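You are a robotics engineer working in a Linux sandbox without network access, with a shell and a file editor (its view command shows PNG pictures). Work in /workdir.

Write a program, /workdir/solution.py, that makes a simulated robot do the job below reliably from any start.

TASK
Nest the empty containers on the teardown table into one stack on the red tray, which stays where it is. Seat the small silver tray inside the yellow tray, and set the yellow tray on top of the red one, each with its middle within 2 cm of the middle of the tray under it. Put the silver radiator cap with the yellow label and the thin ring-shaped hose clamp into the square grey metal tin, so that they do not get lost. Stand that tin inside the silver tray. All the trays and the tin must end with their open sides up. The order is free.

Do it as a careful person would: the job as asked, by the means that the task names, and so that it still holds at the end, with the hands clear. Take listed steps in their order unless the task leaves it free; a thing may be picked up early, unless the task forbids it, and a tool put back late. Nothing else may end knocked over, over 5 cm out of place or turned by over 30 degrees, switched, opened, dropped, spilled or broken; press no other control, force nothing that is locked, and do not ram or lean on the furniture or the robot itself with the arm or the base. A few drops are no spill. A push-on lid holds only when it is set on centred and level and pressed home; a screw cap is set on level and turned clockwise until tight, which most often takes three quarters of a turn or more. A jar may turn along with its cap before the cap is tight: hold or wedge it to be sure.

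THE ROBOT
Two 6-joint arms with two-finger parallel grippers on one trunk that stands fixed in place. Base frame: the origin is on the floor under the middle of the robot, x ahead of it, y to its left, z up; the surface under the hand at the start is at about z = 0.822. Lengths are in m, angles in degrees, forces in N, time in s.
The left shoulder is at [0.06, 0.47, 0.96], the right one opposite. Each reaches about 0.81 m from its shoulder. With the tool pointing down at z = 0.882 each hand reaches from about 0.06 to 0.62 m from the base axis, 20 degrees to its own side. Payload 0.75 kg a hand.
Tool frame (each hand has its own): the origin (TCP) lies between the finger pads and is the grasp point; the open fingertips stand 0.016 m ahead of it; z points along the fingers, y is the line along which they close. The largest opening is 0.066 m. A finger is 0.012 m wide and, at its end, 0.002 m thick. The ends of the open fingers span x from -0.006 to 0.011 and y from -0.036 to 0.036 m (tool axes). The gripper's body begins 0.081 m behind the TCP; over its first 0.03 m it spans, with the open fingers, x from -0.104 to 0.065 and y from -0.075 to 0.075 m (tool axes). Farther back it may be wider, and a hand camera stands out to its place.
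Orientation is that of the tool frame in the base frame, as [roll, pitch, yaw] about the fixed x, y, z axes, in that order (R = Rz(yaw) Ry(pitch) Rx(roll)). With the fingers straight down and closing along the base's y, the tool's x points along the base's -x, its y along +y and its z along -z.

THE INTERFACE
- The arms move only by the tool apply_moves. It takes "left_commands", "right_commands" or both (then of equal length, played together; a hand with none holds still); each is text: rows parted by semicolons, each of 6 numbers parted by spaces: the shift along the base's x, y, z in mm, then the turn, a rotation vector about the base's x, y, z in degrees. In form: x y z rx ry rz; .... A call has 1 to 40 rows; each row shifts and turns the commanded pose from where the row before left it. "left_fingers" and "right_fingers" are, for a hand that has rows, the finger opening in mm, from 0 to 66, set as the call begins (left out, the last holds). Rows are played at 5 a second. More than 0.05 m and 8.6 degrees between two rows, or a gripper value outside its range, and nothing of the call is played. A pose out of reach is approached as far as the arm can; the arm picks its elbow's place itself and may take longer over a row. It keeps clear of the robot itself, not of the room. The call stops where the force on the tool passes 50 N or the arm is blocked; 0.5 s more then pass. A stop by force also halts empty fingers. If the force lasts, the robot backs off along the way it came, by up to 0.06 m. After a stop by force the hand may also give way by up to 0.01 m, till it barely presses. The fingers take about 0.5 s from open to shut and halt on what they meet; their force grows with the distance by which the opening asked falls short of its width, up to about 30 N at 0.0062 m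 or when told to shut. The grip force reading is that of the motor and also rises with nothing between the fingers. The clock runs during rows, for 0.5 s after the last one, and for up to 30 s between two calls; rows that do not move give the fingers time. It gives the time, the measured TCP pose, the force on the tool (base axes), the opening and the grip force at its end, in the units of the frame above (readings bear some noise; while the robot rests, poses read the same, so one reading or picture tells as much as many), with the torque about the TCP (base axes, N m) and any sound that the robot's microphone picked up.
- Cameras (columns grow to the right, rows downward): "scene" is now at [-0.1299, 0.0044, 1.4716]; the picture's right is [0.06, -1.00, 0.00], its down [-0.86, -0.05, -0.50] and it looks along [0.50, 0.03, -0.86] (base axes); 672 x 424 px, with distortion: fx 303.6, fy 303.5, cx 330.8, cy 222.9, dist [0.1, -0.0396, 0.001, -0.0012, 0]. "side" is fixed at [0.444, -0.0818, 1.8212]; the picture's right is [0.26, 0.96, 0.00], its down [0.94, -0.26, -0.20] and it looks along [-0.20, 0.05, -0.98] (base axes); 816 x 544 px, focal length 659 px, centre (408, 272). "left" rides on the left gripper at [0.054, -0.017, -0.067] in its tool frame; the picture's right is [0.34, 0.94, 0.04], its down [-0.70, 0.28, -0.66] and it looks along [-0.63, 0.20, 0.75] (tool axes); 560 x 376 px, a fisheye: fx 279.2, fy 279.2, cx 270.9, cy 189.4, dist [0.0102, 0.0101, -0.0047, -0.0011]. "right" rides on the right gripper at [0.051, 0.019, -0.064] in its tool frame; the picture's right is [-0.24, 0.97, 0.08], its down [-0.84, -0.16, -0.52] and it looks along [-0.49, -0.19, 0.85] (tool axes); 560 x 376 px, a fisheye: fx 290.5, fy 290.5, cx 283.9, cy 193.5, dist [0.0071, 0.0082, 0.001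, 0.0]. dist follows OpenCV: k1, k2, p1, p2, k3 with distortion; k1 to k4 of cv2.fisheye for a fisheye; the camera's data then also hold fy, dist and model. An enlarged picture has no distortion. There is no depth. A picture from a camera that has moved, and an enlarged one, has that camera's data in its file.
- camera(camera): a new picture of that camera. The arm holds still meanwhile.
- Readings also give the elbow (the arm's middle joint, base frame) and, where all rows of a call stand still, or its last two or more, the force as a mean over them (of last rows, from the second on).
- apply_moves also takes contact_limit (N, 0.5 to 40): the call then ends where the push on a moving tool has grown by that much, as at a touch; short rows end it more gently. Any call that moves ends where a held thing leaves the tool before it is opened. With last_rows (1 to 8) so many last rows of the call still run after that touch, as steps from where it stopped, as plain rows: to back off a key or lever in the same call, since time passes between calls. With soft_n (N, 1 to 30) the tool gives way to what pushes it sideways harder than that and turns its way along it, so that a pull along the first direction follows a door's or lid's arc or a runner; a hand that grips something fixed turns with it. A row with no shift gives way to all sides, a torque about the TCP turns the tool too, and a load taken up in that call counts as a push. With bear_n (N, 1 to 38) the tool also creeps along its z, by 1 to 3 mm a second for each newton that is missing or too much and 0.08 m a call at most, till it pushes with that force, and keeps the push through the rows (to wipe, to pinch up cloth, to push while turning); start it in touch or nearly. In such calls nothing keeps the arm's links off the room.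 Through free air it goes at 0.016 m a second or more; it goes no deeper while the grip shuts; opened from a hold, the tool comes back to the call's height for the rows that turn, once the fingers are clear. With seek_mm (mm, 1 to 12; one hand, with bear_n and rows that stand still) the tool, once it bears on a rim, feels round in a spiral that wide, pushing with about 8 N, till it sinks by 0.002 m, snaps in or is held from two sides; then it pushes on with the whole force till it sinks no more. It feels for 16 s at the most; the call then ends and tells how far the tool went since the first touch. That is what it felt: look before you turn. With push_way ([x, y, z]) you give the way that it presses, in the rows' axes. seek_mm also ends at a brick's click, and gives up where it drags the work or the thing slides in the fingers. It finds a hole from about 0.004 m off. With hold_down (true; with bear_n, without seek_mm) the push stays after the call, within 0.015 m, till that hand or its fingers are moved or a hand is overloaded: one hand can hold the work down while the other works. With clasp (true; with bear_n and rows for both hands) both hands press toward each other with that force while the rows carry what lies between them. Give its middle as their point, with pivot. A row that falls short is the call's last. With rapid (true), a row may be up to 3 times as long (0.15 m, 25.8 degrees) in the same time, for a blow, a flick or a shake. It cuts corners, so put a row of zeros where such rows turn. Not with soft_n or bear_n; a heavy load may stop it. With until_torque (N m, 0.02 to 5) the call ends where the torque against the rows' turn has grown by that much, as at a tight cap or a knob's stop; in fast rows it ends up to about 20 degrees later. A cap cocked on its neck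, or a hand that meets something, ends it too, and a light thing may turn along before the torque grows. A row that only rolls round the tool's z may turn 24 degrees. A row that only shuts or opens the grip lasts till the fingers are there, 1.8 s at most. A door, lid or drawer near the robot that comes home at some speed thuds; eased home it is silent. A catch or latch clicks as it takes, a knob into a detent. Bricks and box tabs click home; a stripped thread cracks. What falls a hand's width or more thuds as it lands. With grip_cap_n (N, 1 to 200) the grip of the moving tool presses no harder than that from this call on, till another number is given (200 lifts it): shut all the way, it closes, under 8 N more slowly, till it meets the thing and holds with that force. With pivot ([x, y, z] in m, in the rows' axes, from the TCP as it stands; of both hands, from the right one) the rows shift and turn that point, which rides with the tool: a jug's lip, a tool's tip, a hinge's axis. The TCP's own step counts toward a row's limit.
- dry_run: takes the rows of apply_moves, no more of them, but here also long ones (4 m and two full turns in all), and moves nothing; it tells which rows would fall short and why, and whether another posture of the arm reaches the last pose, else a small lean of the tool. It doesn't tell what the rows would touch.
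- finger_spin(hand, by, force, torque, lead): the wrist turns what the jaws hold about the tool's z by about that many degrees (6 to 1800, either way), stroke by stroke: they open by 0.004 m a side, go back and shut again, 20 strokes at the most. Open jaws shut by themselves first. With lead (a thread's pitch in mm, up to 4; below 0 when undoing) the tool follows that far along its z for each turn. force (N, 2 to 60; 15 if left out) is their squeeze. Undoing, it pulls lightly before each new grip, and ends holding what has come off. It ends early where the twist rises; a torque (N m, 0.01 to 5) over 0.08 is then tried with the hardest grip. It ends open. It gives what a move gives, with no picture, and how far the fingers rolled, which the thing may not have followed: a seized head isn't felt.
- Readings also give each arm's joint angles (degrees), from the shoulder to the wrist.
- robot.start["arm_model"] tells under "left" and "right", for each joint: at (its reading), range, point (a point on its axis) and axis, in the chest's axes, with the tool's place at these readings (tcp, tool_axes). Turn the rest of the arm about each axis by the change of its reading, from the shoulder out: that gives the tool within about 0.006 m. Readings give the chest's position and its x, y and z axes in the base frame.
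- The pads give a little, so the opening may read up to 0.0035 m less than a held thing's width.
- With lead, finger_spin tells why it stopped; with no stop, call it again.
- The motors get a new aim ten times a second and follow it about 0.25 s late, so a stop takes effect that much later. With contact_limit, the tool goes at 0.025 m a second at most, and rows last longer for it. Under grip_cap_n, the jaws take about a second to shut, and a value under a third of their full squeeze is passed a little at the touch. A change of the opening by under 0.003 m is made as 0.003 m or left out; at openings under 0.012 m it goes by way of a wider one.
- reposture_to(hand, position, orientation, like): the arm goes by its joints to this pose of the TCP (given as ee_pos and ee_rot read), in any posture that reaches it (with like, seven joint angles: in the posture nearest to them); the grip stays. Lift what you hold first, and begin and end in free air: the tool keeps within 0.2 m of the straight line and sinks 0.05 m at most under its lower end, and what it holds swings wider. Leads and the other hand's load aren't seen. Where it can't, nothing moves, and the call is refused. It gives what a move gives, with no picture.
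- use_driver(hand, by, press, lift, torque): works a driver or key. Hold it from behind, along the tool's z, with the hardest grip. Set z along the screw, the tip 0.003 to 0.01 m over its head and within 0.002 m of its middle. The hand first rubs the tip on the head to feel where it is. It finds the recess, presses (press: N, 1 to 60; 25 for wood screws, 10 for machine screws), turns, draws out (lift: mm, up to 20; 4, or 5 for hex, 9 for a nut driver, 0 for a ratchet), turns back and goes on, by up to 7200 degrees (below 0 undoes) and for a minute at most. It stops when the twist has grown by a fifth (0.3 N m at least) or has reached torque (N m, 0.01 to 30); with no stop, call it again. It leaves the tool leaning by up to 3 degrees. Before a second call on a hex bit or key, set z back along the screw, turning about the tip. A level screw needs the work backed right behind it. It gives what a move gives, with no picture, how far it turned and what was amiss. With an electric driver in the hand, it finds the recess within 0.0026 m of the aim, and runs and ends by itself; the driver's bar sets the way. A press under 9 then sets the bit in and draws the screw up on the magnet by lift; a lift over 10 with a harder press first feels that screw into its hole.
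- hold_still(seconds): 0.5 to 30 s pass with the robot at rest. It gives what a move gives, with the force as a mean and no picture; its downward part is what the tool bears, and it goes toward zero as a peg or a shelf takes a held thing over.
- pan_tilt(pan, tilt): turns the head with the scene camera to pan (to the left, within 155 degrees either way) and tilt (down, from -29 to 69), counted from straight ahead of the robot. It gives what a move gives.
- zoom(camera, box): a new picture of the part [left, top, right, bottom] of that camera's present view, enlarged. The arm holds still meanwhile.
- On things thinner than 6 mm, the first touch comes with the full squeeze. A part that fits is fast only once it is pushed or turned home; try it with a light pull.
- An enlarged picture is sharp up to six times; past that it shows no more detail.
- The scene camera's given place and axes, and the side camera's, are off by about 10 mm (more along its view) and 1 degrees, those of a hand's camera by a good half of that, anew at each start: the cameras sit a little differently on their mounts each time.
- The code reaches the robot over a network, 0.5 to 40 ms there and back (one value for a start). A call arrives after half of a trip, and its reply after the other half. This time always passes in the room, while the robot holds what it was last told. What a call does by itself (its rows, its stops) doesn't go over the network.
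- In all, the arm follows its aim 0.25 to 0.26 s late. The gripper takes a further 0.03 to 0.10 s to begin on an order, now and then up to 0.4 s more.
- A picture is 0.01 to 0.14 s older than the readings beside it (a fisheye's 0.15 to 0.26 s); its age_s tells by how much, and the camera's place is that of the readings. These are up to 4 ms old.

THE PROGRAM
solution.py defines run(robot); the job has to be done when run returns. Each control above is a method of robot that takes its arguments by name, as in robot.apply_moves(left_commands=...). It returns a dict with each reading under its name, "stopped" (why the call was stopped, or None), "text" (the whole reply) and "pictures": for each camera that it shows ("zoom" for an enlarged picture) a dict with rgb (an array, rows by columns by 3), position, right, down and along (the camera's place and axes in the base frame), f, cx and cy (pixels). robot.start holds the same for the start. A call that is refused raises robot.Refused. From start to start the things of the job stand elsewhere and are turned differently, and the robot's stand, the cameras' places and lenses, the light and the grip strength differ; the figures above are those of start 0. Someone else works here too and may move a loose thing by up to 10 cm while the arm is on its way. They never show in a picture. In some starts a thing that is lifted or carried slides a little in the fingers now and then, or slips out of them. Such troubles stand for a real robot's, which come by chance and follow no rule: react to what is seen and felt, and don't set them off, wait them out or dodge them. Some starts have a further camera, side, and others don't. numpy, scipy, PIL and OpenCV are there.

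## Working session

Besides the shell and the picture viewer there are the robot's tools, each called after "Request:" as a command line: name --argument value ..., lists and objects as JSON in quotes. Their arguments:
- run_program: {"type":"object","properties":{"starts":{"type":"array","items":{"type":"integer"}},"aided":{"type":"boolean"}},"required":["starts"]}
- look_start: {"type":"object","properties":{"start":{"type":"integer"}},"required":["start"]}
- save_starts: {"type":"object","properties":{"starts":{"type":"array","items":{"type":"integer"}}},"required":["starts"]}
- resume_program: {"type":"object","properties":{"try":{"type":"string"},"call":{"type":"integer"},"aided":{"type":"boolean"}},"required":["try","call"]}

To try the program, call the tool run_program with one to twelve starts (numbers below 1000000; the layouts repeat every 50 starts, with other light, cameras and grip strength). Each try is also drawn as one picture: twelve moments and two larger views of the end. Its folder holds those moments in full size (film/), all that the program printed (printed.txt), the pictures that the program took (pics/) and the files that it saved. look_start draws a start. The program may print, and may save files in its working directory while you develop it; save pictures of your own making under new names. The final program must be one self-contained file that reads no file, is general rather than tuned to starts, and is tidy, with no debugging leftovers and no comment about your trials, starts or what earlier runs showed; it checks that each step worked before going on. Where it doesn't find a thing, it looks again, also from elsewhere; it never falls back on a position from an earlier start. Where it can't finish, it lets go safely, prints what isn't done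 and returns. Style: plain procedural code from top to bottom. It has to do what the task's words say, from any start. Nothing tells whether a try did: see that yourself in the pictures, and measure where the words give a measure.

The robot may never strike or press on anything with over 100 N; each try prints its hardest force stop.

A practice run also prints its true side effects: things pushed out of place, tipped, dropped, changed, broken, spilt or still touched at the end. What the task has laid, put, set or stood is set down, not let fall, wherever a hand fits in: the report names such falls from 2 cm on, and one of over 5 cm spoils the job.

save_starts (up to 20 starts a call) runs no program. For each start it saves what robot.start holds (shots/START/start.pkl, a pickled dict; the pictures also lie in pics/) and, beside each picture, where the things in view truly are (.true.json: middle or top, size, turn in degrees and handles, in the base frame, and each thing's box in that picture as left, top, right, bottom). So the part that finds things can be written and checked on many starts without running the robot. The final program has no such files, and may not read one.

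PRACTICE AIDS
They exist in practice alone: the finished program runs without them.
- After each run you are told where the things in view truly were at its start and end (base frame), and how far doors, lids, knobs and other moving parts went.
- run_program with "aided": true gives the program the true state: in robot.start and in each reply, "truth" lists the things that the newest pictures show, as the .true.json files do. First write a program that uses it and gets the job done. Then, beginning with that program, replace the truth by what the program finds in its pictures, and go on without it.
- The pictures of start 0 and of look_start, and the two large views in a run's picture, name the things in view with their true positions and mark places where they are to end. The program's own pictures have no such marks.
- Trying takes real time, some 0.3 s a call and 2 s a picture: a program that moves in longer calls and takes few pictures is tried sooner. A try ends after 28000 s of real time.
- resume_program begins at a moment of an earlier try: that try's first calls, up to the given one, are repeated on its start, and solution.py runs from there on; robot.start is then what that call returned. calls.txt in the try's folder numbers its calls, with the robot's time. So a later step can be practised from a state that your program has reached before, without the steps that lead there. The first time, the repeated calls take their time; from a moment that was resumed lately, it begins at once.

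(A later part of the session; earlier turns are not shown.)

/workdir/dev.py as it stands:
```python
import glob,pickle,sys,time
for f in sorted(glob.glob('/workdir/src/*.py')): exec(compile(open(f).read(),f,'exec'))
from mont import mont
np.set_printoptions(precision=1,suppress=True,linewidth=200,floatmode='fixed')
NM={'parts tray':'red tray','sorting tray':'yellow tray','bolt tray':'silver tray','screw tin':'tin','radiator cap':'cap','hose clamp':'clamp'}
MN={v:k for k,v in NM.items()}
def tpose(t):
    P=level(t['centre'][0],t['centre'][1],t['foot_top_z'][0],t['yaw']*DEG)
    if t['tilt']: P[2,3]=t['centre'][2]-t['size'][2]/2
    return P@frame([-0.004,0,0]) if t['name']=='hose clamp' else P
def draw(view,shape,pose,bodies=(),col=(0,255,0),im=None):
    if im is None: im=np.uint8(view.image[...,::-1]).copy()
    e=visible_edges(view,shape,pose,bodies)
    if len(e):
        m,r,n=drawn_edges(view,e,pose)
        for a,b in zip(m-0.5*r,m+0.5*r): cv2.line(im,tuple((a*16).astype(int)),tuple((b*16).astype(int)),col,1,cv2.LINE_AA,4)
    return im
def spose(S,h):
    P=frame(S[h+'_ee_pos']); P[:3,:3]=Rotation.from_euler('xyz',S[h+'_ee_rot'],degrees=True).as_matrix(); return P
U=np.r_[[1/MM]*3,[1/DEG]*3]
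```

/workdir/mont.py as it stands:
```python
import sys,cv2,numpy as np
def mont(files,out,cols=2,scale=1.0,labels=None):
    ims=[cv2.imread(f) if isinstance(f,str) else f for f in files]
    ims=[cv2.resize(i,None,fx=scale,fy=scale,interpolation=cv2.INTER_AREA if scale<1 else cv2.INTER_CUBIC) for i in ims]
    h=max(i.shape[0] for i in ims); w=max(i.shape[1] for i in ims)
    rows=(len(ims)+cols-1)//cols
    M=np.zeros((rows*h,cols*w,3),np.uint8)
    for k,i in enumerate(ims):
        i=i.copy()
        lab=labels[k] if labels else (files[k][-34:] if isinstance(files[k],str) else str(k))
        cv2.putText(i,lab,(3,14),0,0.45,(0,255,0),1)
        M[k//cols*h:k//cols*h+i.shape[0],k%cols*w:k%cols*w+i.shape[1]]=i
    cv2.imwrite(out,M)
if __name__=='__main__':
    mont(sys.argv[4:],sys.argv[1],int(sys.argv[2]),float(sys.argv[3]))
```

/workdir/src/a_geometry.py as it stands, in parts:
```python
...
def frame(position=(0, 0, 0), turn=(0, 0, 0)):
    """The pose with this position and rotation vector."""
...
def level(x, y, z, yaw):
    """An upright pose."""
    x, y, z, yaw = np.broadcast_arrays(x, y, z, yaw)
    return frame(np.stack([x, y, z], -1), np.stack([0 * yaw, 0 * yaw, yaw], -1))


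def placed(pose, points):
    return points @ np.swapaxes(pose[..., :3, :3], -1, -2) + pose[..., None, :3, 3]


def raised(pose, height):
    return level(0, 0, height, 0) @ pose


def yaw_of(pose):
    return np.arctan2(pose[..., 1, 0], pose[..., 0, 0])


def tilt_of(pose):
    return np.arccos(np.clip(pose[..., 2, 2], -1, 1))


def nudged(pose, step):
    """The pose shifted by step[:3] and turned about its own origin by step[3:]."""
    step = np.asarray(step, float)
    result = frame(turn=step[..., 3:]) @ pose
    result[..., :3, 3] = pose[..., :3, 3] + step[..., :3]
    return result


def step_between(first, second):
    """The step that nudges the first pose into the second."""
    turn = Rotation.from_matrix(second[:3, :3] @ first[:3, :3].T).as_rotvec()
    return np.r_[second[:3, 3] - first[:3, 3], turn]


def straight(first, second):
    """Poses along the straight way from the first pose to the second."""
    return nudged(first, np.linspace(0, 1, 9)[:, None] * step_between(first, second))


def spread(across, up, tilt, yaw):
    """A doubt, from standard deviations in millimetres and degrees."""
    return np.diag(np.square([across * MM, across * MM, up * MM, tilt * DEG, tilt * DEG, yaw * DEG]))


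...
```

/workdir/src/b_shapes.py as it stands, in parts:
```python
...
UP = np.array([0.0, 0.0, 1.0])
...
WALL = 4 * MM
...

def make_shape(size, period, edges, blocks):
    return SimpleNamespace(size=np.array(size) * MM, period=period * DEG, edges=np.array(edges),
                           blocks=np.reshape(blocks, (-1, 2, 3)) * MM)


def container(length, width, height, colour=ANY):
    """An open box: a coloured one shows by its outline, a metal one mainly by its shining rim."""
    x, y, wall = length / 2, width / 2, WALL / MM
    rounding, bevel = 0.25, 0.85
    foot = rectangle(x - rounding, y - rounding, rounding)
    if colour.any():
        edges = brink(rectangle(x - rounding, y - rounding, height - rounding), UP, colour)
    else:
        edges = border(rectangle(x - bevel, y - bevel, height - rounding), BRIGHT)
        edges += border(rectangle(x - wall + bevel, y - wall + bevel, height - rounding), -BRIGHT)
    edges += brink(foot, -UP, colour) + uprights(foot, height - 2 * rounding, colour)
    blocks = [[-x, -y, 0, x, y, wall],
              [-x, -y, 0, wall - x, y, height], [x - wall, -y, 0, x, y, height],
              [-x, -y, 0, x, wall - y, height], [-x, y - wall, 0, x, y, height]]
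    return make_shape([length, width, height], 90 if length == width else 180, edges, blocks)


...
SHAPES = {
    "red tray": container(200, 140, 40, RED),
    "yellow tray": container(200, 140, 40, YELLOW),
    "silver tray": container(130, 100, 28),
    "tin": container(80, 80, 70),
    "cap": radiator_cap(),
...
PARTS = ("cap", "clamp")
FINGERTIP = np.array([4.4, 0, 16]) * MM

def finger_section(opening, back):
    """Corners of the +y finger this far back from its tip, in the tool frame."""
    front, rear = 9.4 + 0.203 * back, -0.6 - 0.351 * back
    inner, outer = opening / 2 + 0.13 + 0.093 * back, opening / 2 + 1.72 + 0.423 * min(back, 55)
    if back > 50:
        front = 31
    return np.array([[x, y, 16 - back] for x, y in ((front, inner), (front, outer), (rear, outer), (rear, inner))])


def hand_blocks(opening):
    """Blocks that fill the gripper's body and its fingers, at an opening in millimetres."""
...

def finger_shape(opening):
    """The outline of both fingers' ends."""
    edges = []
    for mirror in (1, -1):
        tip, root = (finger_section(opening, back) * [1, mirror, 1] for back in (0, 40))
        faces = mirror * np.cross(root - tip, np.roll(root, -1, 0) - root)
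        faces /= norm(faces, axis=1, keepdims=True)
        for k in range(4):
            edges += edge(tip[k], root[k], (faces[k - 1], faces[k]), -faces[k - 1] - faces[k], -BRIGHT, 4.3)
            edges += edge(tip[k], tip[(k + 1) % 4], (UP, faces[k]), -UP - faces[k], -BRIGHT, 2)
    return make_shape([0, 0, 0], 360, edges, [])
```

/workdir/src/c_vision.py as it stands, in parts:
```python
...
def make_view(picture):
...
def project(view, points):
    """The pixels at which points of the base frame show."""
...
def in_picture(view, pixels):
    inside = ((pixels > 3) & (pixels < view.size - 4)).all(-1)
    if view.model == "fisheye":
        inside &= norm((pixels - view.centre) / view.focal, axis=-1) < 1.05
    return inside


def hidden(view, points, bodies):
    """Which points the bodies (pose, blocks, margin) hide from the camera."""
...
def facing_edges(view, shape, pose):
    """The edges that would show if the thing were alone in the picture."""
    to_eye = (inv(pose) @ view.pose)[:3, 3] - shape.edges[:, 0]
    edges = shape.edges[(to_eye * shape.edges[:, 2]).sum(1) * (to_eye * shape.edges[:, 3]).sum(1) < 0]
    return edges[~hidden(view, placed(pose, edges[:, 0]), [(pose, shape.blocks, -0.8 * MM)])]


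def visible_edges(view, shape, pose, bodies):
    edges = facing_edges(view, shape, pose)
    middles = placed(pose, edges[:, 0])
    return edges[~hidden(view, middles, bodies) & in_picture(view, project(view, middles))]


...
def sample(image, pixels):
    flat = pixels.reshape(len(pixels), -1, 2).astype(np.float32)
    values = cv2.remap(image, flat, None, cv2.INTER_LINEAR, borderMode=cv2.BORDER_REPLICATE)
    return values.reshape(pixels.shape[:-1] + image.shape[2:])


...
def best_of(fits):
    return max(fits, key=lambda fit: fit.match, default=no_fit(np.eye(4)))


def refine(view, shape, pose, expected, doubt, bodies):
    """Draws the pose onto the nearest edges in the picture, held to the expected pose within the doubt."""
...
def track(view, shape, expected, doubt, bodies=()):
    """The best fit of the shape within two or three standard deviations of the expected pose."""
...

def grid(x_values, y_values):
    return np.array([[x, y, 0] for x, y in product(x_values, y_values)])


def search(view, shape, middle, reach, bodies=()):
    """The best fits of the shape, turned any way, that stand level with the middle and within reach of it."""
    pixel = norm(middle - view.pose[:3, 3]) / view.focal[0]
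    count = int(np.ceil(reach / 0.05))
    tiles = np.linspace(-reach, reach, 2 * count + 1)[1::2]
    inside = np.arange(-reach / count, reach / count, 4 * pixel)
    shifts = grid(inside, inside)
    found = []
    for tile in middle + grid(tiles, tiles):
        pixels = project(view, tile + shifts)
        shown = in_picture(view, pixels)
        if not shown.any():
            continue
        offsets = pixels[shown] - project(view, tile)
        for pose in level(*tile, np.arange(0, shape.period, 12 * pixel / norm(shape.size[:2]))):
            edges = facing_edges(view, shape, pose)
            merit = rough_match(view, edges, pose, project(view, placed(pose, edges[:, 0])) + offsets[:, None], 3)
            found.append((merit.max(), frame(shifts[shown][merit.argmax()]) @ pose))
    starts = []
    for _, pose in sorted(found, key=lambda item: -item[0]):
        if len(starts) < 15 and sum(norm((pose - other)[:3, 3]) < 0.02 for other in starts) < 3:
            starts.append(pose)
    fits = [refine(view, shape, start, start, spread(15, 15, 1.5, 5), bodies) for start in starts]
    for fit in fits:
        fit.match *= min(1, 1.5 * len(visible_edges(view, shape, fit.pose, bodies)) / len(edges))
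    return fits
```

View /workdir/v/a.png

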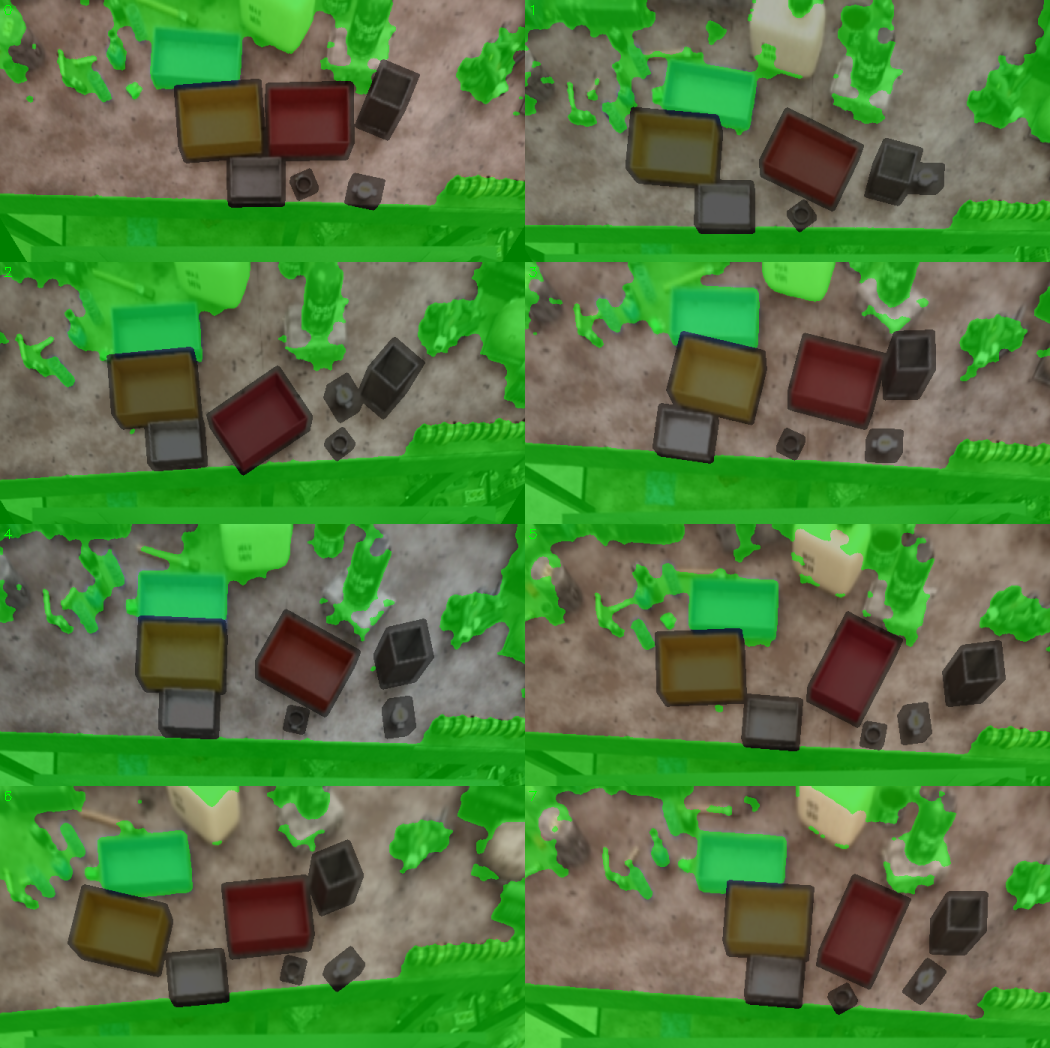

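```bash
cd /workdir && python3 - <<'E'
s=open('src/c_vision.py').read()
s=s.replace('''    fits = [refine(view, shape, start, start, spread(15, 15, 1.5, 5), bodies) for start in starts]
    for fit in fits:
        fit.match *= min(1, 1.5 * len(visible_edges(view, shape, fit.pose, bodies)) / len(edges))
    return fits
''','''    return [vetted(view, shape, refine(view, shape, start, start, spread(15, 15, 1.5, 5), bodies), bodies)
            for start in starts]
''')
s=s.replace('''def grid(x_values''','''def vetted(view, shape, fit, bodies):
    """Marks a fit down where little of the thing shows, or where a metal thing would be coloured."""
    pixels = project(view, placed(fit.pose, shape.edges[:, 0]))
    colours = sample(view.image, pixels)
    coloured = np.median(colours.min(1) / (colours.max(1) + 1)) < 0.5
    shown = len(visible_edges(view, shape, fit.pose, bodies)) / (len(facing_edges(view, shape, fit.pose)) + 1)
    fit.match *= in_picture(view, pixels).mean() * min(1, 4 * shown) * (0.5 if shape.metal and coloured else 1)
    return fit


def grid(x_values''')
open('src/c_vision.py','w').write(s)
s=open('src/b_shapes.py').read()
s=s.replace('''def make_shape(size, period, edges, blocks):''','''def make_shape(size, period, edges, blocks, metal=True):''').replace('''(-1, 2, 3)) * MM)''','''(-1, 2, 3)) * MM, metal=metal)''').replace('else 180, edges, blocks)','else 180, edges, blocks, not colour.any())')
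s=s.replace('''def finger_section(''','''def outer_block(shape):
    return shape.size * [[[-0.5, -0.5, 0], [0.5, 0.5, 1]]]


def finger_section(''')
s=s.replace('''def finger_shape(''','''def hand_balls(opening):
    """Middles and radii of balls that cover the fingers, the hand's camera and the body's underside."""
    balls = [[52, y, -66, 20] for y in (-18, 18)]
    balls += [[x, y, -91, 14] for x, y in product(range(-96, 64, 17), range(-68, 69, 17))]
    for back, mirror in product(range(0, 96, 6), (1, -1)):
        corners = finger_section(opening, back) * [1, mirror, 1]
        balls += [[*point, 0] for point in (*corners, corners[1:3].mean(0))]
    return np.array(balls) * MM


def finger_shape(''')
open('src/b_shapes.py','w').write(s)
E
cat > src/d_arm.py <<'E'

# ---------------------------------------------------------------------------------------------
# The arms. Joint angles are the arm's heading, the upper arm's rise, the elbow's bend and the
# wrist's roll, pitch and spin. A hand truly stands off its readings by its "error", a step that
# the cameras keep up to date.
# ---------------------------------------------------------------------------------------------

UPPER_ARM, FOREARM, HAND_LENGTH = 0.30594, 0.3, 0.2
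REST_POSES = {"left": frame((0.28, 0.52, 1.1), (0, np.pi, 0)), "right": frame((0.26, -0.58, 1.1), (0, np.pi, 0))}


class Trouble(Exception):
    """A step did not go as planned."""


def heading_of(hand, points):
    return np.arctan2(points[..., 1] - hand.shoulder[1], points[..., 0] - hand.shoulder[0])


def joints_for(hand, poses):
    wrist = poses[..., :3, 3] - HAND_LENGTH * poses[..., :3, 2]
    heading, span = heading_of(hand, wrist), norm(wrist - hand.shoulder, axis=-1)
    rise = np.arcsin((wrist[..., 2] - hand.shoulder[2]) / span)
    bend = np.arccos(np.clip((span ** 2 - UPPER_ARM ** 2 - FOREARM ** 2) / (2 * UPPER_ARM * FOREARM), -1, 1))
    rise = rise + np.arctan2(FOREARM * np.sin(bend), UPPER_ARM + FOREARM * np.cos(bend))
    local = frame(turn=np.multiply.outer(rise - bend - np.pi / 2, [0, 1, 0])) @ level(0, 0, 0, -heading) @ poses
    roll, spin = np.arctan2(local[..., 1, 2], local[..., 0, 2]), np.arctan2(local[..., 2, 1], -local[..., 2, 0])
    return np.stack([heading, rise, bend, roll, tilt_of(local), spin], -1)


def poses_for(hand, joints):
    heading, rise, bend, roll, pitch, spin = joints.T
    poses = level(*hand.shoulder, heading)
    for swing, length, twist in ((np.pi / 2 - rise, UPPER_ARM, 0), (bend, FOREARM, roll), (pitch, HAND_LENGTH, spin)):
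        poses = poses @ frame(turn=np.outer(swing, [0, 1, 0])) @ level(0, 0, length, twist)
    return poses


def read_pose(job, hand):
    turn = Rotation.from_euler("xyz", job.readings[hand.name + "_ee_rot"], degrees=True).as_rotvec()
    return frame(job.readings[hand.name + "_ee_pos"], turn)


def read_opening(job, hand):
    return job.readings[hand.name + "_opening"] / MM


def error_at(hand, poses):
    """The hand's error at these poses: its turn swings round with the arm."""
    turn = level(0, 0, 0, heading_of(hand, poses[..., :3, 3]) - hand.error_heading)[..., :3, :3] @ hand.error[3:]
    return np.concatenate(np.broadcast_arrays(hand.error[:3], turn), -1)


def tool_pose(job, hand):
    reading = read_pose(job, hand)
    return nudged(reading, error_at(hand, reading))


def joints_to_reach(hand, poses):
    return joints_for(hand, nudged(poses, -error_at(hand, poses)))


def strain(hand, poses):
    """How near these tool poses take the arm to its limits: 0 is at ease, 1 at a limit."""
    _, rise, bend, _, pitch, spin = np.moveaxis(joints_to_reach(hand, poses), -1, 0) / DEG
    return np.max([(20 - rise) / 10, (45 - bend) / 27, (bend - 130) / 20, (pitch - 105) / 18, (30 - pitch) / 15,
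                   (abs(spin) - 100) / 65], 0).clip(0)


def within_reach(hand, pose):
    """The pose, with the hand leaning toward the shoulder no more than it has to."""
    axis = level(0, 0, 0, heading_of(hand, pose[:3, 3]))[:3, 1]
    poses = nudged(pose, np.outer(np.arange(0, 40, 0.25) * DEG, np.r_[0, 0, 0, -axis]))
    return poses[np.maximum(strain(hand, poses), 1).argmin()]


def play(job, hand, rows, opening=None):
    """Plays rows of steps and lets the hand come to rest."""
    rows = np.r_[np.reshape(rows, (-1, 6)), np.zeros((2, 6))] / [MM, MM, MM, DEG, DEG, DEG]
    fingers = {} if opening is None else {hand.name + "_fingers": round(float(opening), 1)}
    for part in np.array_split(rows, len(rows) // 40 + 1):
        text = "; ".join(" ".join(f"{value:.3f}" for value in row) for row in part)
        job.readings.update(job.robot.apply_moves(**{hand.name + "_commands": text}, **fingers))
        if job.readings["stopped"]:
            raise Trouble(f"the {hand.name} arm stopped: {job.readings['stopped']}")


def move(job, hand, poses, opening=None, pace=1.0):
    """Takes the tool smoothly through the poses, leading each joint by what its friction holds back."""
    start = read_pose(job, hand)
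    corners = np.array([joints_for(hand, start), *(joints_to_reach(hand, within_reach(hand, p)) for p in poses)])
    path = np.concatenate([np.linspace(first, second, 12) for first, second in zip(corners, corners[1:])])
    tools = poses_for(hand, path)
    steps = np.array([step_between(first, second) for first, second in zip(tools, tools[1:])])
    progress = np.r_[0, np.cumsum(np.maximum(norm(steps[:, :3], axis=1) / 0.02, norm(steps[:, 3:], axis=1) / (5 * DEG)))]
    moments = progress[-1] * (1 - np.cos(np.linspace(0, np.pi, int(1.6 * progress[-1] / pace) + 4))) / 2
    path = np.transpose([np.interp(moments, progress, joint) for joint in path.T])
    aims, anchor = [], path[0]
    for joints, tool in zip(path, poses_for(hand, path)):
        moving = abs(joints - anchor) > 0.06 * DEG
        hand.ways, anchor = np.where(moving, np.sign(joints - anchor), hand.ways), np.where(moving, joints, anchor)
        arm_of_weight = norm((tool[:3, 3] - 0.7 * HAND_LENGTH * tool[:3, 2] - hand.shoulder)[:2])
        aims.append(joints + hand.ways * np.array([0.17, 2.25 * arm_of_weight, 0.25, 0.17, 0.23, 0.17]) * DEG)
    aims = poses_for(hand, np.array(aims))
    strangeness = min(1, norm(corners[-1] - corners[0]) / (60 * DEG))
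    hand.doubt = (1 - strangeness) * hand.doubt + strangeness * spread(8, 8, 1.5, 2)
    play(job, hand, [step_between(first, second) for first, second in zip(aims, aims[1:])], opening)


def move_straight(job, hand, pose, pace=0.5):
    move(job, hand, straight(tool_pose(job, hand), pose)[1:], pace=pace)


def overhead(job, pose):
    """The tool pose, raised to where the fingers clear all that stands on the table."""
    return raised(pose, max(job.table + 0.175 - pose[2, 3], 0))

E
cat > src/e_world.py <<'E'

# ---------------------------------------------------------------------------------------------
# The table as the scene camera shows it. job.poses holds the things whose place is known, and
# job.clutter how high other things may stand on each cell of a map (below zero off the table).
# ---------------------------------------------------------------------------------------------

CELL = 2 * MM
MAP_X, MAP_Y = np.arange(0.15, 0.9, CELL), np.arange(-0.7, 0.7, CELL)
WIDE, CLOSE = 2.6, 5.5
FOUND = 0.5


def aim_head(job, pan, tilt):
    job.robot.pan_tilt(pan=pan, tilt=tilt)
    job.scene = make_view(job.robot.camera(camera="scene")["pictures"]["scene"])


def zoom_on(job, point, factor):
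    half = job.scene.size / (2 * factor)
    middle = np.clip(project(job.scene, placed(inv(job.levelling), point[None]))[0], half, job.scene.size - half)
    box = [int(value) for value in (*(middle - half), *(middle + half))]
    view = make_view(job.robot.zoom(camera="scene", box=box)["pictures"]["zoom"])
    view.pose = job.levelling @ view.pose
    return view


def overview(job):
    return [zoom_on(job, np.array([0.47, y, job.table]), WIDE) for y in (0.3, -0.35, 0)]


def middle_of(name, pose):
    return pose[:3, 3] + pose[:3, 2] * SHAPES[name].size[2] / 2


def screens(job, name):
    """The bodies that may hide this thing from a camera."""
    bodies = [(pose, SHAPES[other].blocks, 0) for other, pose in job.poses.items() if other != name]
    for hand in job.hands:
        tool = tool_pose(job, hand)
        bodies.append((tool, hand_blocks(read_opening(job, hand)), 0))
        if hand.load not in (None, name):
            bodies.append((tool @ inv(hand.grip), SHAPES[hand.load].blocks, MM))
    return bodies


def settled(job, name, view, fit):
    """The fit's pose, made upright and exact in height where the thing stands flat on a known face."""
    faces = [job.table]
    for other, pose in job.poses.items():
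        if other not in (name, *PARTS) and (abs((inv(pose) @ fit.pose)[:2, 3]) < SHAPES[other].size[:2] / 2).all():
            faces.append(pose[2, 3] + (SHAPES[other].size[2] if name == "yellow tray" else WALL))
    face = min(faces, key=lambda height: abs(height - fit.pose[2, 3]))
    if abs(face - fit.pose[2, 3]) > 8 * MM or tilt_of(fit.pose) > 3 * DEG:
        return fit.pose
    face = max(height for height in faces if height < face + 1.5 * WALL)
    eye = view.pose[:3, 3]
    pose = level(*(eye + (fit.pose[:3, 3] - eye) * (face - eye[2]) / (fit.pose[2, 3] - eye[2])), yaw_of(fit.pose))
    return refine(view, SHAPES[name], pose, pose, spread(3, 0.01, 0.01, 3), screens(job, name)).pose


def close_fit(job, name, guess):
    """A close view of the thing near the guessed pose, and the best fit in it."""
    shape, bodies = SHAPES[name], screens(job, name)
    view = zoom_on(job, middle_of(name, guess), CLOSE if shape.metal else 0.85 * CLOSE)
    fits = [vetted(view, shape, track(view, shape, guess, doubt, bodies), bodies)
            for doubt in (spread(3, 3, 1, 2), spread(12, 12, 5, 5))]
    fit = best_of(fits + search(view, shape, guess[:3, 3], 0.02, bodies))
    view.maps.clear()
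    return view, fit


def search_views(job, name, views):
    """The thing's best fit anywhere in the views, checked in a close view."""
    middle, bodies = np.array([0.45, 0, job.table]), screens(job, name)
    guesses = [fit for view in views for fit in search(view, SHAPES[name], middle, 0.7, bodies)]
    for _ in range(3):
        guess = best_of(guesses)
        view, fit = close_fit(job, name, guess.pose)
        if fit.match > FOUND:
            return view, fit
        guesses = [other for other in guesses if norm((other.pose - guess.pose)[:3, 3]) > 0.03]
    raise Trouble(f"the {name} is nowhere to be seen")


def locate(job, name):
    """Finds the thing again: first where it should be, then anywhere on the table."""
    view, fit = close_fit(job, name, job.poses[name])
    if fit.match <= FOUND:
        view, fit = search_views(job, name, overview(job))
    job.poses[name] = settled(job, name, view, fit)


def morph(image, operation, radius):
    return cv2.morphologyEx(image, operation, cv2.getStructuringElement(cv2.MORPH_ELLIPSE, (2 * radius + 1,) * 2))


def map_clutter(job, views):
    """Maps what is neither bare table nor a known thing, and how high it can be at the most."""
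    cells = (grid(MAP_X, MAP_Y) + job.table * UP).reshape(len(MAP_X), len(MAP_Y), 3)
    top = np.zeros(cells.shape, np.float32)
    for view in views:
        pixels = project(view, cells)
        top = np.where(in_picture(view, pixels)[..., None], sample(view.image, pixels), top)
    bodies = [(pose, outer_block(SHAPES[name]), 4 * MM) for name, pose in job.poses.items()]
    known = hidden(views[0], cells.reshape(-1, 3), bodies).reshape(cells.shape[:2])
    known = morph(np.uint8(known), cv2.MORPH_DILATE, 3) > 0
    tone = np.log(morph(top, cv2.MORPH_CLOSE, 3) + 10)
    tone -= np.median(tone[(morph(np.uint8(known), cv2.MORPH_DILATE, 20) > 0) & ~known], 0)
    light = tone.mean(2)
    odd = (morph(light, cv2.MORPH_GRADIENT, 1) > 0.15) | (norm(tone - light[..., None], axis=2) > 0.16)
    odd = (odd | (light > 0.45) | (light < -0.6)) & ~known
    regions = cv2.connectedComponents(np.uint8((morph(np.uint8(odd), cv2.MORPH_CLOSE, 7) == 0) | known))[1]
    covered = morph(np.uint8(~np.isin(regions, regions[known])), cv2.MORPH_OPEN, 2) > 0
    ahead = abs(MAP_Y) < 0.35
    front_edge = np.polyval(np.polyfit(MAP_Y[ahead], MAP_X[covered.argmin(0)][ahead], 1), MAP_Y)
    job.clutter = np.zeros(known.shape)
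    eye, column = views[0].pose[:3, 3], covered
    for height in np.arange(0, 0.14, 0.01):
        column = column & map_values(covered, eye + (cells - eye) / (1 - height / (eye[2] - job.table)))
        job.clutter += 0.01 * column
    job.clutter[cells[..., 0] < front_edge + 0.01] = -1


def map_values(values, points):
    rows = np.clip((points[..., 0] - MAP_X[0]) / CELL + 0.5, 0, len(MAP_X) - 1).astype(int)
    columns = np.clip((points[..., 1] - MAP_Y[0]) / CELL + 0.5, 0, len(MAP_Y) - 1).astype(int)
    return values[rows, columns]


def survey(job):
    """Finds all things, and takes the table's plane and the things' exact sizes from their feet."""
    views = overview(job)
    for name in SHAPES:
        job.poses[name] = search_views(job, name, views)[1].pose
    feet = np.array([pose[:3, 3] for pose in job.poses.values()])
    middle = feet.mean(0)
    x_slope, y_slope = np.linalg.lstsq(np.r_[(feet - middle)[:, :2], 0.15 * np.eye(2)],
                                       np.r_[(feet - middle)[:, 2], 0, 0], rcond=None)[0]
    job.table = middle[2]
    job.levelling = frame(middle, (-y_slope, x_slope, 0)) @ frame(-middle)
    for view in views:
        view.pose = job.levelling @ view.pose
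    eye = views[0].pose[:3, 3]
    for (name, shape), foot in zip(SHAPES.items(), placed(job.levelling, feet)):
        scale = (job.table - eye[2]) / (foot[2] - eye[2])
        shape.size *= scale
        shape.blocks *= scale
        shape.edges[:, :2] *= scale
        job.poses[name] = level(*(eye + scale * (foot - eye)), yaw_of(job.poses[name]))
    map_clutter(job, views)

E
cat > src/f_plan.py <<'E'

# ---------------------------------------------------------------------------------------------
# Planning. A grip is the tool's pose in the thing's frame, and a goal is a pose for the thing.
# Both come as a stack of poses with a cost for each; the plan of least cost is taken.
# ---------------------------------------------------------------------------------------------

BASES = {"cap": "tin", "clamp": "tin", "yellow tray": "red tray", "silver tray": "yellow tray", "tin": "silver tray"}
GRIP_DEPTHS = {"cap": 0.012, "clamp": 0.009, "yellow tray": 0.026, "silver tray": 0.018, "tin": 0.02}
RELAY_COST = 2.5


def grip_width(name):
    """In millimetres: a part is gripped across its body, a container by a wall."""
    return (SHAPES[name].size[1] if name in PARTS else WALL) / MM


def taking_opening(name):
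    return grip_width(name) + 14


def leaving_opening(name):
    return grip_width(name) + (4 if name in PARTS else 13)


def as_choices(pairs):
    return SimpleNamespace(poses=np.array([pose for pose, _ in pairs]), costs=np.array([cost for _, cost in pairs]))


def grips_for(name):
    """The fingers come from above, and may lean along the faces that they press on."""
    size = SHAPES[name].size
    if name in PARTS:
        offsets = (0, -12, 12, -25, 25, -40, 40) if name == "cap" else (0, -22.5, 22.5, -45, 45)
        holds = [(0, 0, side + offset, (offset / 35) ** 2) for side, offset in product((0, 180), offsets)]
    else:
        x, y = (size[:2] - WALL) / 2
        holds = [(side * x, 0, heading, 0) for side, heading in product((1, -1), (90, 270))]
        holds += [(0, side * y, heading, 0) for side, heading in product((1, -1), (0, 180))]
    return as_choices([(level(x, y, size[2] - GRIP_DEPTHS[name], heading * DEG) @ frame(turn=(0, (180 - lean) * DEG, 0))
                        @ frame(-FINGERTIP), cost + (abs(lean) / 28) ** 3)
                       for (x, y, heading, cost), lean in product(holds, range(-42, 43, 7))])


def goals_for(job, name, base):
    """Where the thing may end, with the thing under it at the pose base."""
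    if name in PARTS:
        return as_choices([(base @ level(0, 0, height * MM, yaw * DEG) @ frame((shift * MM, 0, 0)), height / 4)
                           for yaw, shift, height in product(np.arange(0, 360, 22.5), (-4, 0, 4), range(27, 52, 3))
                           if height > 30 or name == "cap"])
    if name == "tin":
        return as_choices([(base @ level(0, 0, WALL, yaw * DEG), 0) for yaw in range(0, 360, 90)])
    if name == "silver tray":
        return as_choices([(base @ level(0, shift * MM, WALL, yaw * DEG), (shift / 9) ** 2)
                           for yaw, shift in product((0, 180), (0, -7, 7))])
    # Trays of one size are set a little askew, so that all four walls bear the upper one.
    goals = as_choices([(base @ level(0, 0, SHAPES["red tray"].size[2], yaw * DEG), 4 * abs(np.sin(yaw * DEG)))
                        for yaw in range(0, 360, 10) if yaw % 180])
    for later in ("silver tray", "tin"):
        grips = grips_for(later)
        tools = raised(goals.poses, SHAPES[name].size[2] + 0.025)[:, None] @ grips.poses
        goals.costs += np.min([reach_cost(hand, tools) + grips.costs for hand in job.hands], (0, 2)).clip(0, 20)
    return goals


def reach_cost(hand, poses):
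    values = strain(hand, poses)
    return np.where(values < 1, values ** 2, np.inf)


def distance_to(pose, blocks, points):
    """How far each point is from the nearest block; inside one, it is below zero."""
    local = placed(inv(pose), points)[:, None]
    gaps = np.maximum(blocks[:, 0] - local, local - blocks[:, 1])
    return (norm(np.maximum(gaps, 0), axis=-1) + np.minimum(gaps.max(-1), 0)).min(1)


def crowding_cost(job, poses, points, radii=0.0):
    """The cost of having balls at these points, among the things at these poses and the clutter."""
    room = min((distance_to(pose, SHAPES[name].blocks, points) - radii).min() for name, pose in poses.items())
    in_clutter = (points[:, 2] - radii < job.table + map_values(job.clutter, points) - 5 * MM).sum()
    return (np.inf if room < 0 else 2 * max(1 - room / (7 * MM), 0) ** 2) + min(0.5 * in_clutter, 4)


def carry_height(job, name, start, goal):
    """The height at which the thing's foot clears all things on its way."""
    way, radius = straight(start, goal)[:, :3, 3], norm(SHAPES[name].size[:2]) / 2
    way[:, 2] = job.table
    tops = [start[2, 3]]
    for other, pose in job.poses.items():
        shape = SHAPES[other]
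        if other != name and distance_to(raised(pose, job.table - pose[2, 3]), outer_block(shape), way).min() < radius + 0.015:
            tops.append(placed(pose, shape.edges[:, 0])[:, 2].max())
    return max(tops) + 0.025


def carried(poses, height):
    return level(poses[..., 0, 3], poses[..., 1, 3], height, yaw_of(poses))


def plan_move(job, name, start, goals, hands, grips, limit=np.inf):
    """The cheapest hand, grip and goal that take the thing from the start, if they cost under the limit."""
    height = carry_height(job, name, start, goals.poses[0])
    ends = [start, carried(start, height), goals.poses[:, None], carried(goals.poses, height)[:, None]]
    turning = 0.3 * (1 - np.cos(yaw_of(goals.poses) - yaw_of(start)))
    costs = np.array([sum(reach_cost(hand, end @ grips.poses) for end in ends) for hand in hands])
    costs += grips.costs + (goals.costs + turning)[:, None]
    others = {other: pose for other, pose in job.poses.items() if other != name}
    taking, leaving = hand_balls(taking_opening(name)), hand_balls(leaving_opening(name))
    best = None
    for h, g, k in zip(*np.unravel_index(np.argsort(costs, axis=None), costs.shape)):
        hand, goal, grip, cost = hands[h], goals.poses[g], grips.poses[k], costs[h, g, k]
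        if cost >= limit:
            break
        for pose, balls, things in ((goal, leaving, others), (start, taking, {**others, name: start})):
            if cost < limit and not (hand.load and pose is start):
                cost += crowding_cost(job, things, placed(pose @ grip, balls[:, :3]), balls[:, 3])
        if cost < limit:
            cost += crowding_cost(job, others, placed(raised(goal, 0.01), SHAPES[name].edges[:, 0]))
            cost += reach_cost(hand, straight(carried(start, height), carried(goal, height)) @ grip).max()
        if cost < limit:
            best, limit = SimpleNamespace(hand=hand, grip=grip, goal=goal, height=height, cost=cost, base=BASES[name]), cost
    return best


def free_spots(job, name):
    """Poses on the bare table at which the thing has room all round."""
    random, (x, y) = np.random.default_rng(0), SHAPES[name].size[:2] / 2 + 0.015
    outline = grid(np.linspace(-x, x, 16), np.linspace(-y, y, 12))
    spots = level(*random.uniform((0.28, -0.45, job.table, -np.pi), (0.56, 0.4, job.table, np.pi), (3000, 4)).T)
    points = placed(spots, outline).reshape(-1, 3)
    free = map_values(job.clutter, points) == 0
    for other, pose in job.poses.items():
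        if other != name:
            free &= distance_to(pose, outer_block(SHAPES[other]), points) > 0.01
    return spots[free.reshape(len(spots), -1).all(1)][:400]


def plan_transfer(job, name, start, hands, grips):
    """A move onto the thing's base or, where that is hard, to a spot from which it is easier."""
    goals = goals_for(job, name, job.poses[BASES[name]])
    goals.costs -= goals.costs.min()
    best = plan_move(job, name, start, goals, hands, grips)
    new_grips = grips_for(name)
    for spot in free_spots(job, name):
        limit = (best.cost if best else np.inf) - RELAY_COST
        first = limit > 0 and plan_move(job, name, start, as_choices([(spot, 0)]), hands, grips, limit)
        second = first and plan_move(job, name, spot, goals, job.hands, new_grips, limit - first.cost)
        if second:
            best = SimpleNamespace(**{**vars(first), "cost": first.cost + second.cost + RELAY_COST, "base": None})
    if best is None:
        raise Trouble(f"no hand can bring the {name} to the {BASES[name]}")
    return best

E
cat > t10.py <<'E'
from dev import *
def mkjob(s):
    import json
    T={}
    for f in glob.glob(f'shots/{s}/pics/*.true.json'):
        for t in json.load(open(f))['things']: T[t['name']]=t
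    hands=[SimpleNamespace(name=n,shoulder=np.array([0.06,y,0.96]),error=np.zeros(6),error_heading=0,load=None) for n,y in(('left',.47),('right',-.47))]
    job=SimpleNamespace(hands=hands,poses={n:tpose(T[MN[n]]) for n in SHAPES},clutter=np.zeros((len(MAP_X),len(MAP_Y))))
    job.table=job.poses['tin'][2,3]
    front=min(placed(p,SHAPES[n].edges[:,0])[:,0].min() for n,p in job.poses.items()); job.clutter[MAP_X<front]=-1; job.clutter[MAP_X>0.62]=0.03
    return job
if __name__=='__main__':
  rng=np.random.default_rng(1)
  for s in range(int(sys.argv[1]),int(sys.argv[2])):
    job=mkjob(s); out=[]; t0=time.time()
    for n in BASES:
        for k in range(3):
            t1=time.time()
            try: p=plan_transfer(job,n,job.poses[n],job.hands,grips_for(n))
            except Trouble as e: out.append(n[:3]+' FAIL'); break
            lean=180-tilt_of(p.grip)/DEG; x=''
            if p.base:
                rel=inv(job.poses[p.base])@p.goal
                x={'cap':'h%.0f'%(rel[2,3]/MM),'clamp':'h%.0f'%(rel[2,3]/MM),'yellow tray':'tw%.0f'%((yaw_of(rel)/DEG+90)%180-90),'silver tray':'s%.0f'%(rel[1,3]/MM),'tin':''}[n]
            out.append('%s %s l%.0f c%.1f %s(%.0fs)'%(n[:3],p.hand.name[0],lean,p.cost,x if p.base else 'RELAY',time.time()-t1))
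            job.poses[n]=p.goal
            if p.base: break
        if n in PARTS: del job.poses[n]
    print(s,' | '.join(out),flush=True)
E
export OMP_NUM_THREADS=1 OPENBLAS_NUM_THREADS=1; timeout 280 python3 t10.py 0 3 & timeout 280 python3 t10.py 3 6; wait
```

```text
3 cap r l0 c1.6 h27(2s) | cla r l7 c2.4 h36(3s) | yel l l28 c1.6 tw10(0s) | sil l l28 c4.0 s-7(7s) | tin r l0 c0.1 (0s)
4 cap r l0 c1.7 h27(2s) | cla r l0 c2.5 h39(10s) | yel l l7 c3.4 RELAY(5s) | yel r l21 c0.9 tw-10(0s) | sil r l0 c0.2 s0(0s) | tin r l0 c0.1 (0s)
0 cap r l7 c2.4 h30(4s) | cla r l7 c2.8 h36(29s) | yel l l14 c0.3 tw10(0s) | sil l l28 c2.1 s0(0s) | tin r l21 c0.4 (0s)
1 cap r l0 c1.6 h27(2s) | cla r l0 c2.5 h39(9s) | yel l l35 c2.4 tw-10(0s) | sil r l0 c0.0 s0(0s) | tin r l7 c0.1 (0s)
2 cap r l0 c1.7 h27(3s) | cla r l7 c2.4 h36(1s) | yel l l42 c5.1 tw20(0s) | sil l l0 c5.2 RELAY(6s) | sil r l28 c2.6 s-0(3s) | tin r l7 c0.1 (0s)
5 cap r l7 c2.4 h30(3s) | cla r l14 c2.7 h36(25s) | yel l l14 c0.2 tw10(0s) | sil l l21 c1.6 s-0(0s) | tin r l21 c0.5 (0s)
```

```bash
cd /workdir && export OMP_NUM_THREADS=1 OPENBLAS_NUM_THREADS=1; timeout 560 python3 t10.py 6 18 > a.txt & timeout 560 python3 t10.py 18 30 > b.txt; wait; cat a.txt b.txt
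```

```text
6 cap r l0 c1.6 h27(3s) | cla r l7 c2.4 h36(3s) | yel l l35 c2.4 tw10(0s) | sil r l7 c0.3 s0(0s) | tin r l21 c0.5 (0s)
7 cap r l0 c1.8 h27(3s) | cla r l0 c2.6 h39(17s) | yel l l35 c3.0 tw-10(1s) | sil r l28 c3.4 s0(5s) | tin r l28 c1.2 (0s)
8 cap r l0 c1.6 h27(3s) | cla r l0 c2.6 h39(7s) | yel r l21 c0.7 tw-10(0s) | sil r l0 c0.2 s0(0s) | tin r l0 c0.1 (0s)
9 cap r l0 c1.6 h27(3s) | cla l l7 c5.0 RELAY(246s) | cla r l7 c2.5 h36(2s) | yel l l7 c0.1 tw10(0s) | sil l l21 c1.0 s0(0s) | tin r l28 c2.2 (0s)
10 cap r l0 c1.6 h27(3s) | cla r l7 c3.7 h36(42s) | yel l l35 c3.1 tw-10(2s) | sil r l21 c0.9 s0(0s) | tin r l21 c0.5 (0s)
11 cap r l0 c1.6 h27(3s) | cla r l0 c2.5 h39(10s) | yel l l14 c0.3 tw10(0s) | sil l l21 c1.2 s-0(0s) | tin r l0 c0.0 (0s)
12 cap r l0 c1.6 h27(2s) | cla r l7 c2.4 h36(2s) | yel r l21 c1.2 tw10(0s) | sil l l0 c3.2 RELAY(7s) | sil r l14 c0.4 s0(0s) | tin r l0 c0.1 (0s)
13 cap r l0 c1.7 h27(3s) | cla r l7 c2.4 h36(1s) | yel l l28 c2.2 tw-10(0s) | sil l l0 c4.8 RELAY(8s) | sil r l28 c1.6 s0(0s) | tin r l21 c0.4 (0s)
14 cap r l0 c2.1 h27(3s) | cla r l7 c2.4 h36(2s) | yel l l0 c0.0 tw-10(0s) | sil l l0 c0.1 s-0(0s) | tin r l14 c0.2 (0s)
15 cap r l0 c1.6 h27(2s) | cla r l0 c2.6 h39(8s) | yel l l0 c7.4 RELAY(2s) | yel l l42 c4.8 tw10(2s) | sil r l28 c2.5 s0(0s) | tin r l0 c0.1 (0s)
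16 cap r l0 c1.6 h27(3s) | cla r l7 c2.6 h36(13s) | yel l l28 c2.2 tw-10(0s) | sil l l0 c2.7 RELAY(4s) | sil r l7 c0.2 s0(0s) | tin r l21 c0.4 (0s)
17 cap r l0 c1.6 h27(2s) | cla r l0 c2.5 h39(8s) | yel l l0 c5.6 RELAY(4s) | yel r l28 c3.1 tw-10(3s) | sil r l14 c0.4 s0(0s) | tin r l0 c0.0 (0s)
18 cap r l0 c1.7 h27(3s) | cla r l7 c2.6 h36(13s) | yel l l7 c0.0 tw10(0s) | sil l l21 c1.7 s0(0s) | tin r l14 c0.2 (0s)
19 cap r l0 c1.6 h27(2s) | cla r l7 c2.4 h36(3s) | yel l l28 c3.8 tw10(3s) | sil r l14 c0.5 s0(0s) | tin r l14 c0.2 (0s)
20 cap r l0 c2.7 h27(19s) | cla r l0 c2.5 h39(10s) | yel l l21 c0.5 tw-10(0s) | sil l l28 c2.3 s0(0s) | tin r l21 c0.5 (0s)
21 cap r l7 c2.0 h27(2s) | cla r l7 c2.5 h36(10s) | yel l l21 c0.9 tw-10(0s) | sil l l0 c4.3 RELAY(5s) | sil r l28 c1.8 s-0(0s) | tin r l14 c0.3 (0s)
22 cap r l0 c1.6 h27(3s) | cla r l7 c2.4 h36(3s) | yel l l35 c2.7 tw10(2s) | sil r l21 c1.3 s0(0s) | tin r l0 c0.1 (0s)
23 cap r l14 c2.9 h33(73s) | cla r l14 c2.9 h36(36s) | yel l l14 c0.4 tw10(0s) | sil r l21 c0.9 s0(0s) | tin r l28 c1.1 (0s)
24 cap r l0 c1.6 h27(3s) | cla r l0 c2.5 h39(9s) | yel l l0 c3.5 RELAY(7s) | yel r l21 c0.7 tw10(0s) | sil r l0 c0.0 s0(0s) | tin r l0 c0.0 (0s)
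25 cap r l0 c1.6 h27(2s) | cla r l7 c2.4 h36(2s) | yel r l21 c1.0 tw10(0s) | sil r l14 c0.7 s0(0s) | tin r l0 c0.0 (0s)
26 cap r l0 c1.6 h27(2s) | cla r l0 c2.5 h39(9s) | yel l l7 c0.0 tw-10(0s) | sil l l21 c0.8 s0(0s) | tin r l0 c3.7 RELAY(3s) | tin l l28 c1.1 (0s)
27 cap r l0 c1.6 h27(3s) | cla r l7 c2.7 h36(26s) | yel l l0 c0.0 tw10(0s) | sil l l7 c0.3 s0(0s) | tin r l21 c1.1 (0s)
28 cap r l0 c1.6 h27(3s) | cla r l0 c2.5 h39(10s) | yel l l28 c2.0 tw10(0s) | sil r l7 c0.8 s0(0s) | tin r l7 c0.1 (0s)
29 cap r l0 c1.6 h27(3s) | cla r l7 c2.5 h36(11s) | yel l l35 c3.8 tw10(0s) | sil l l0 c5.2 RELAY(7s) | sil r l28 c2.6 s-0(3s) | tin r l14 c0.5 (0s)
```

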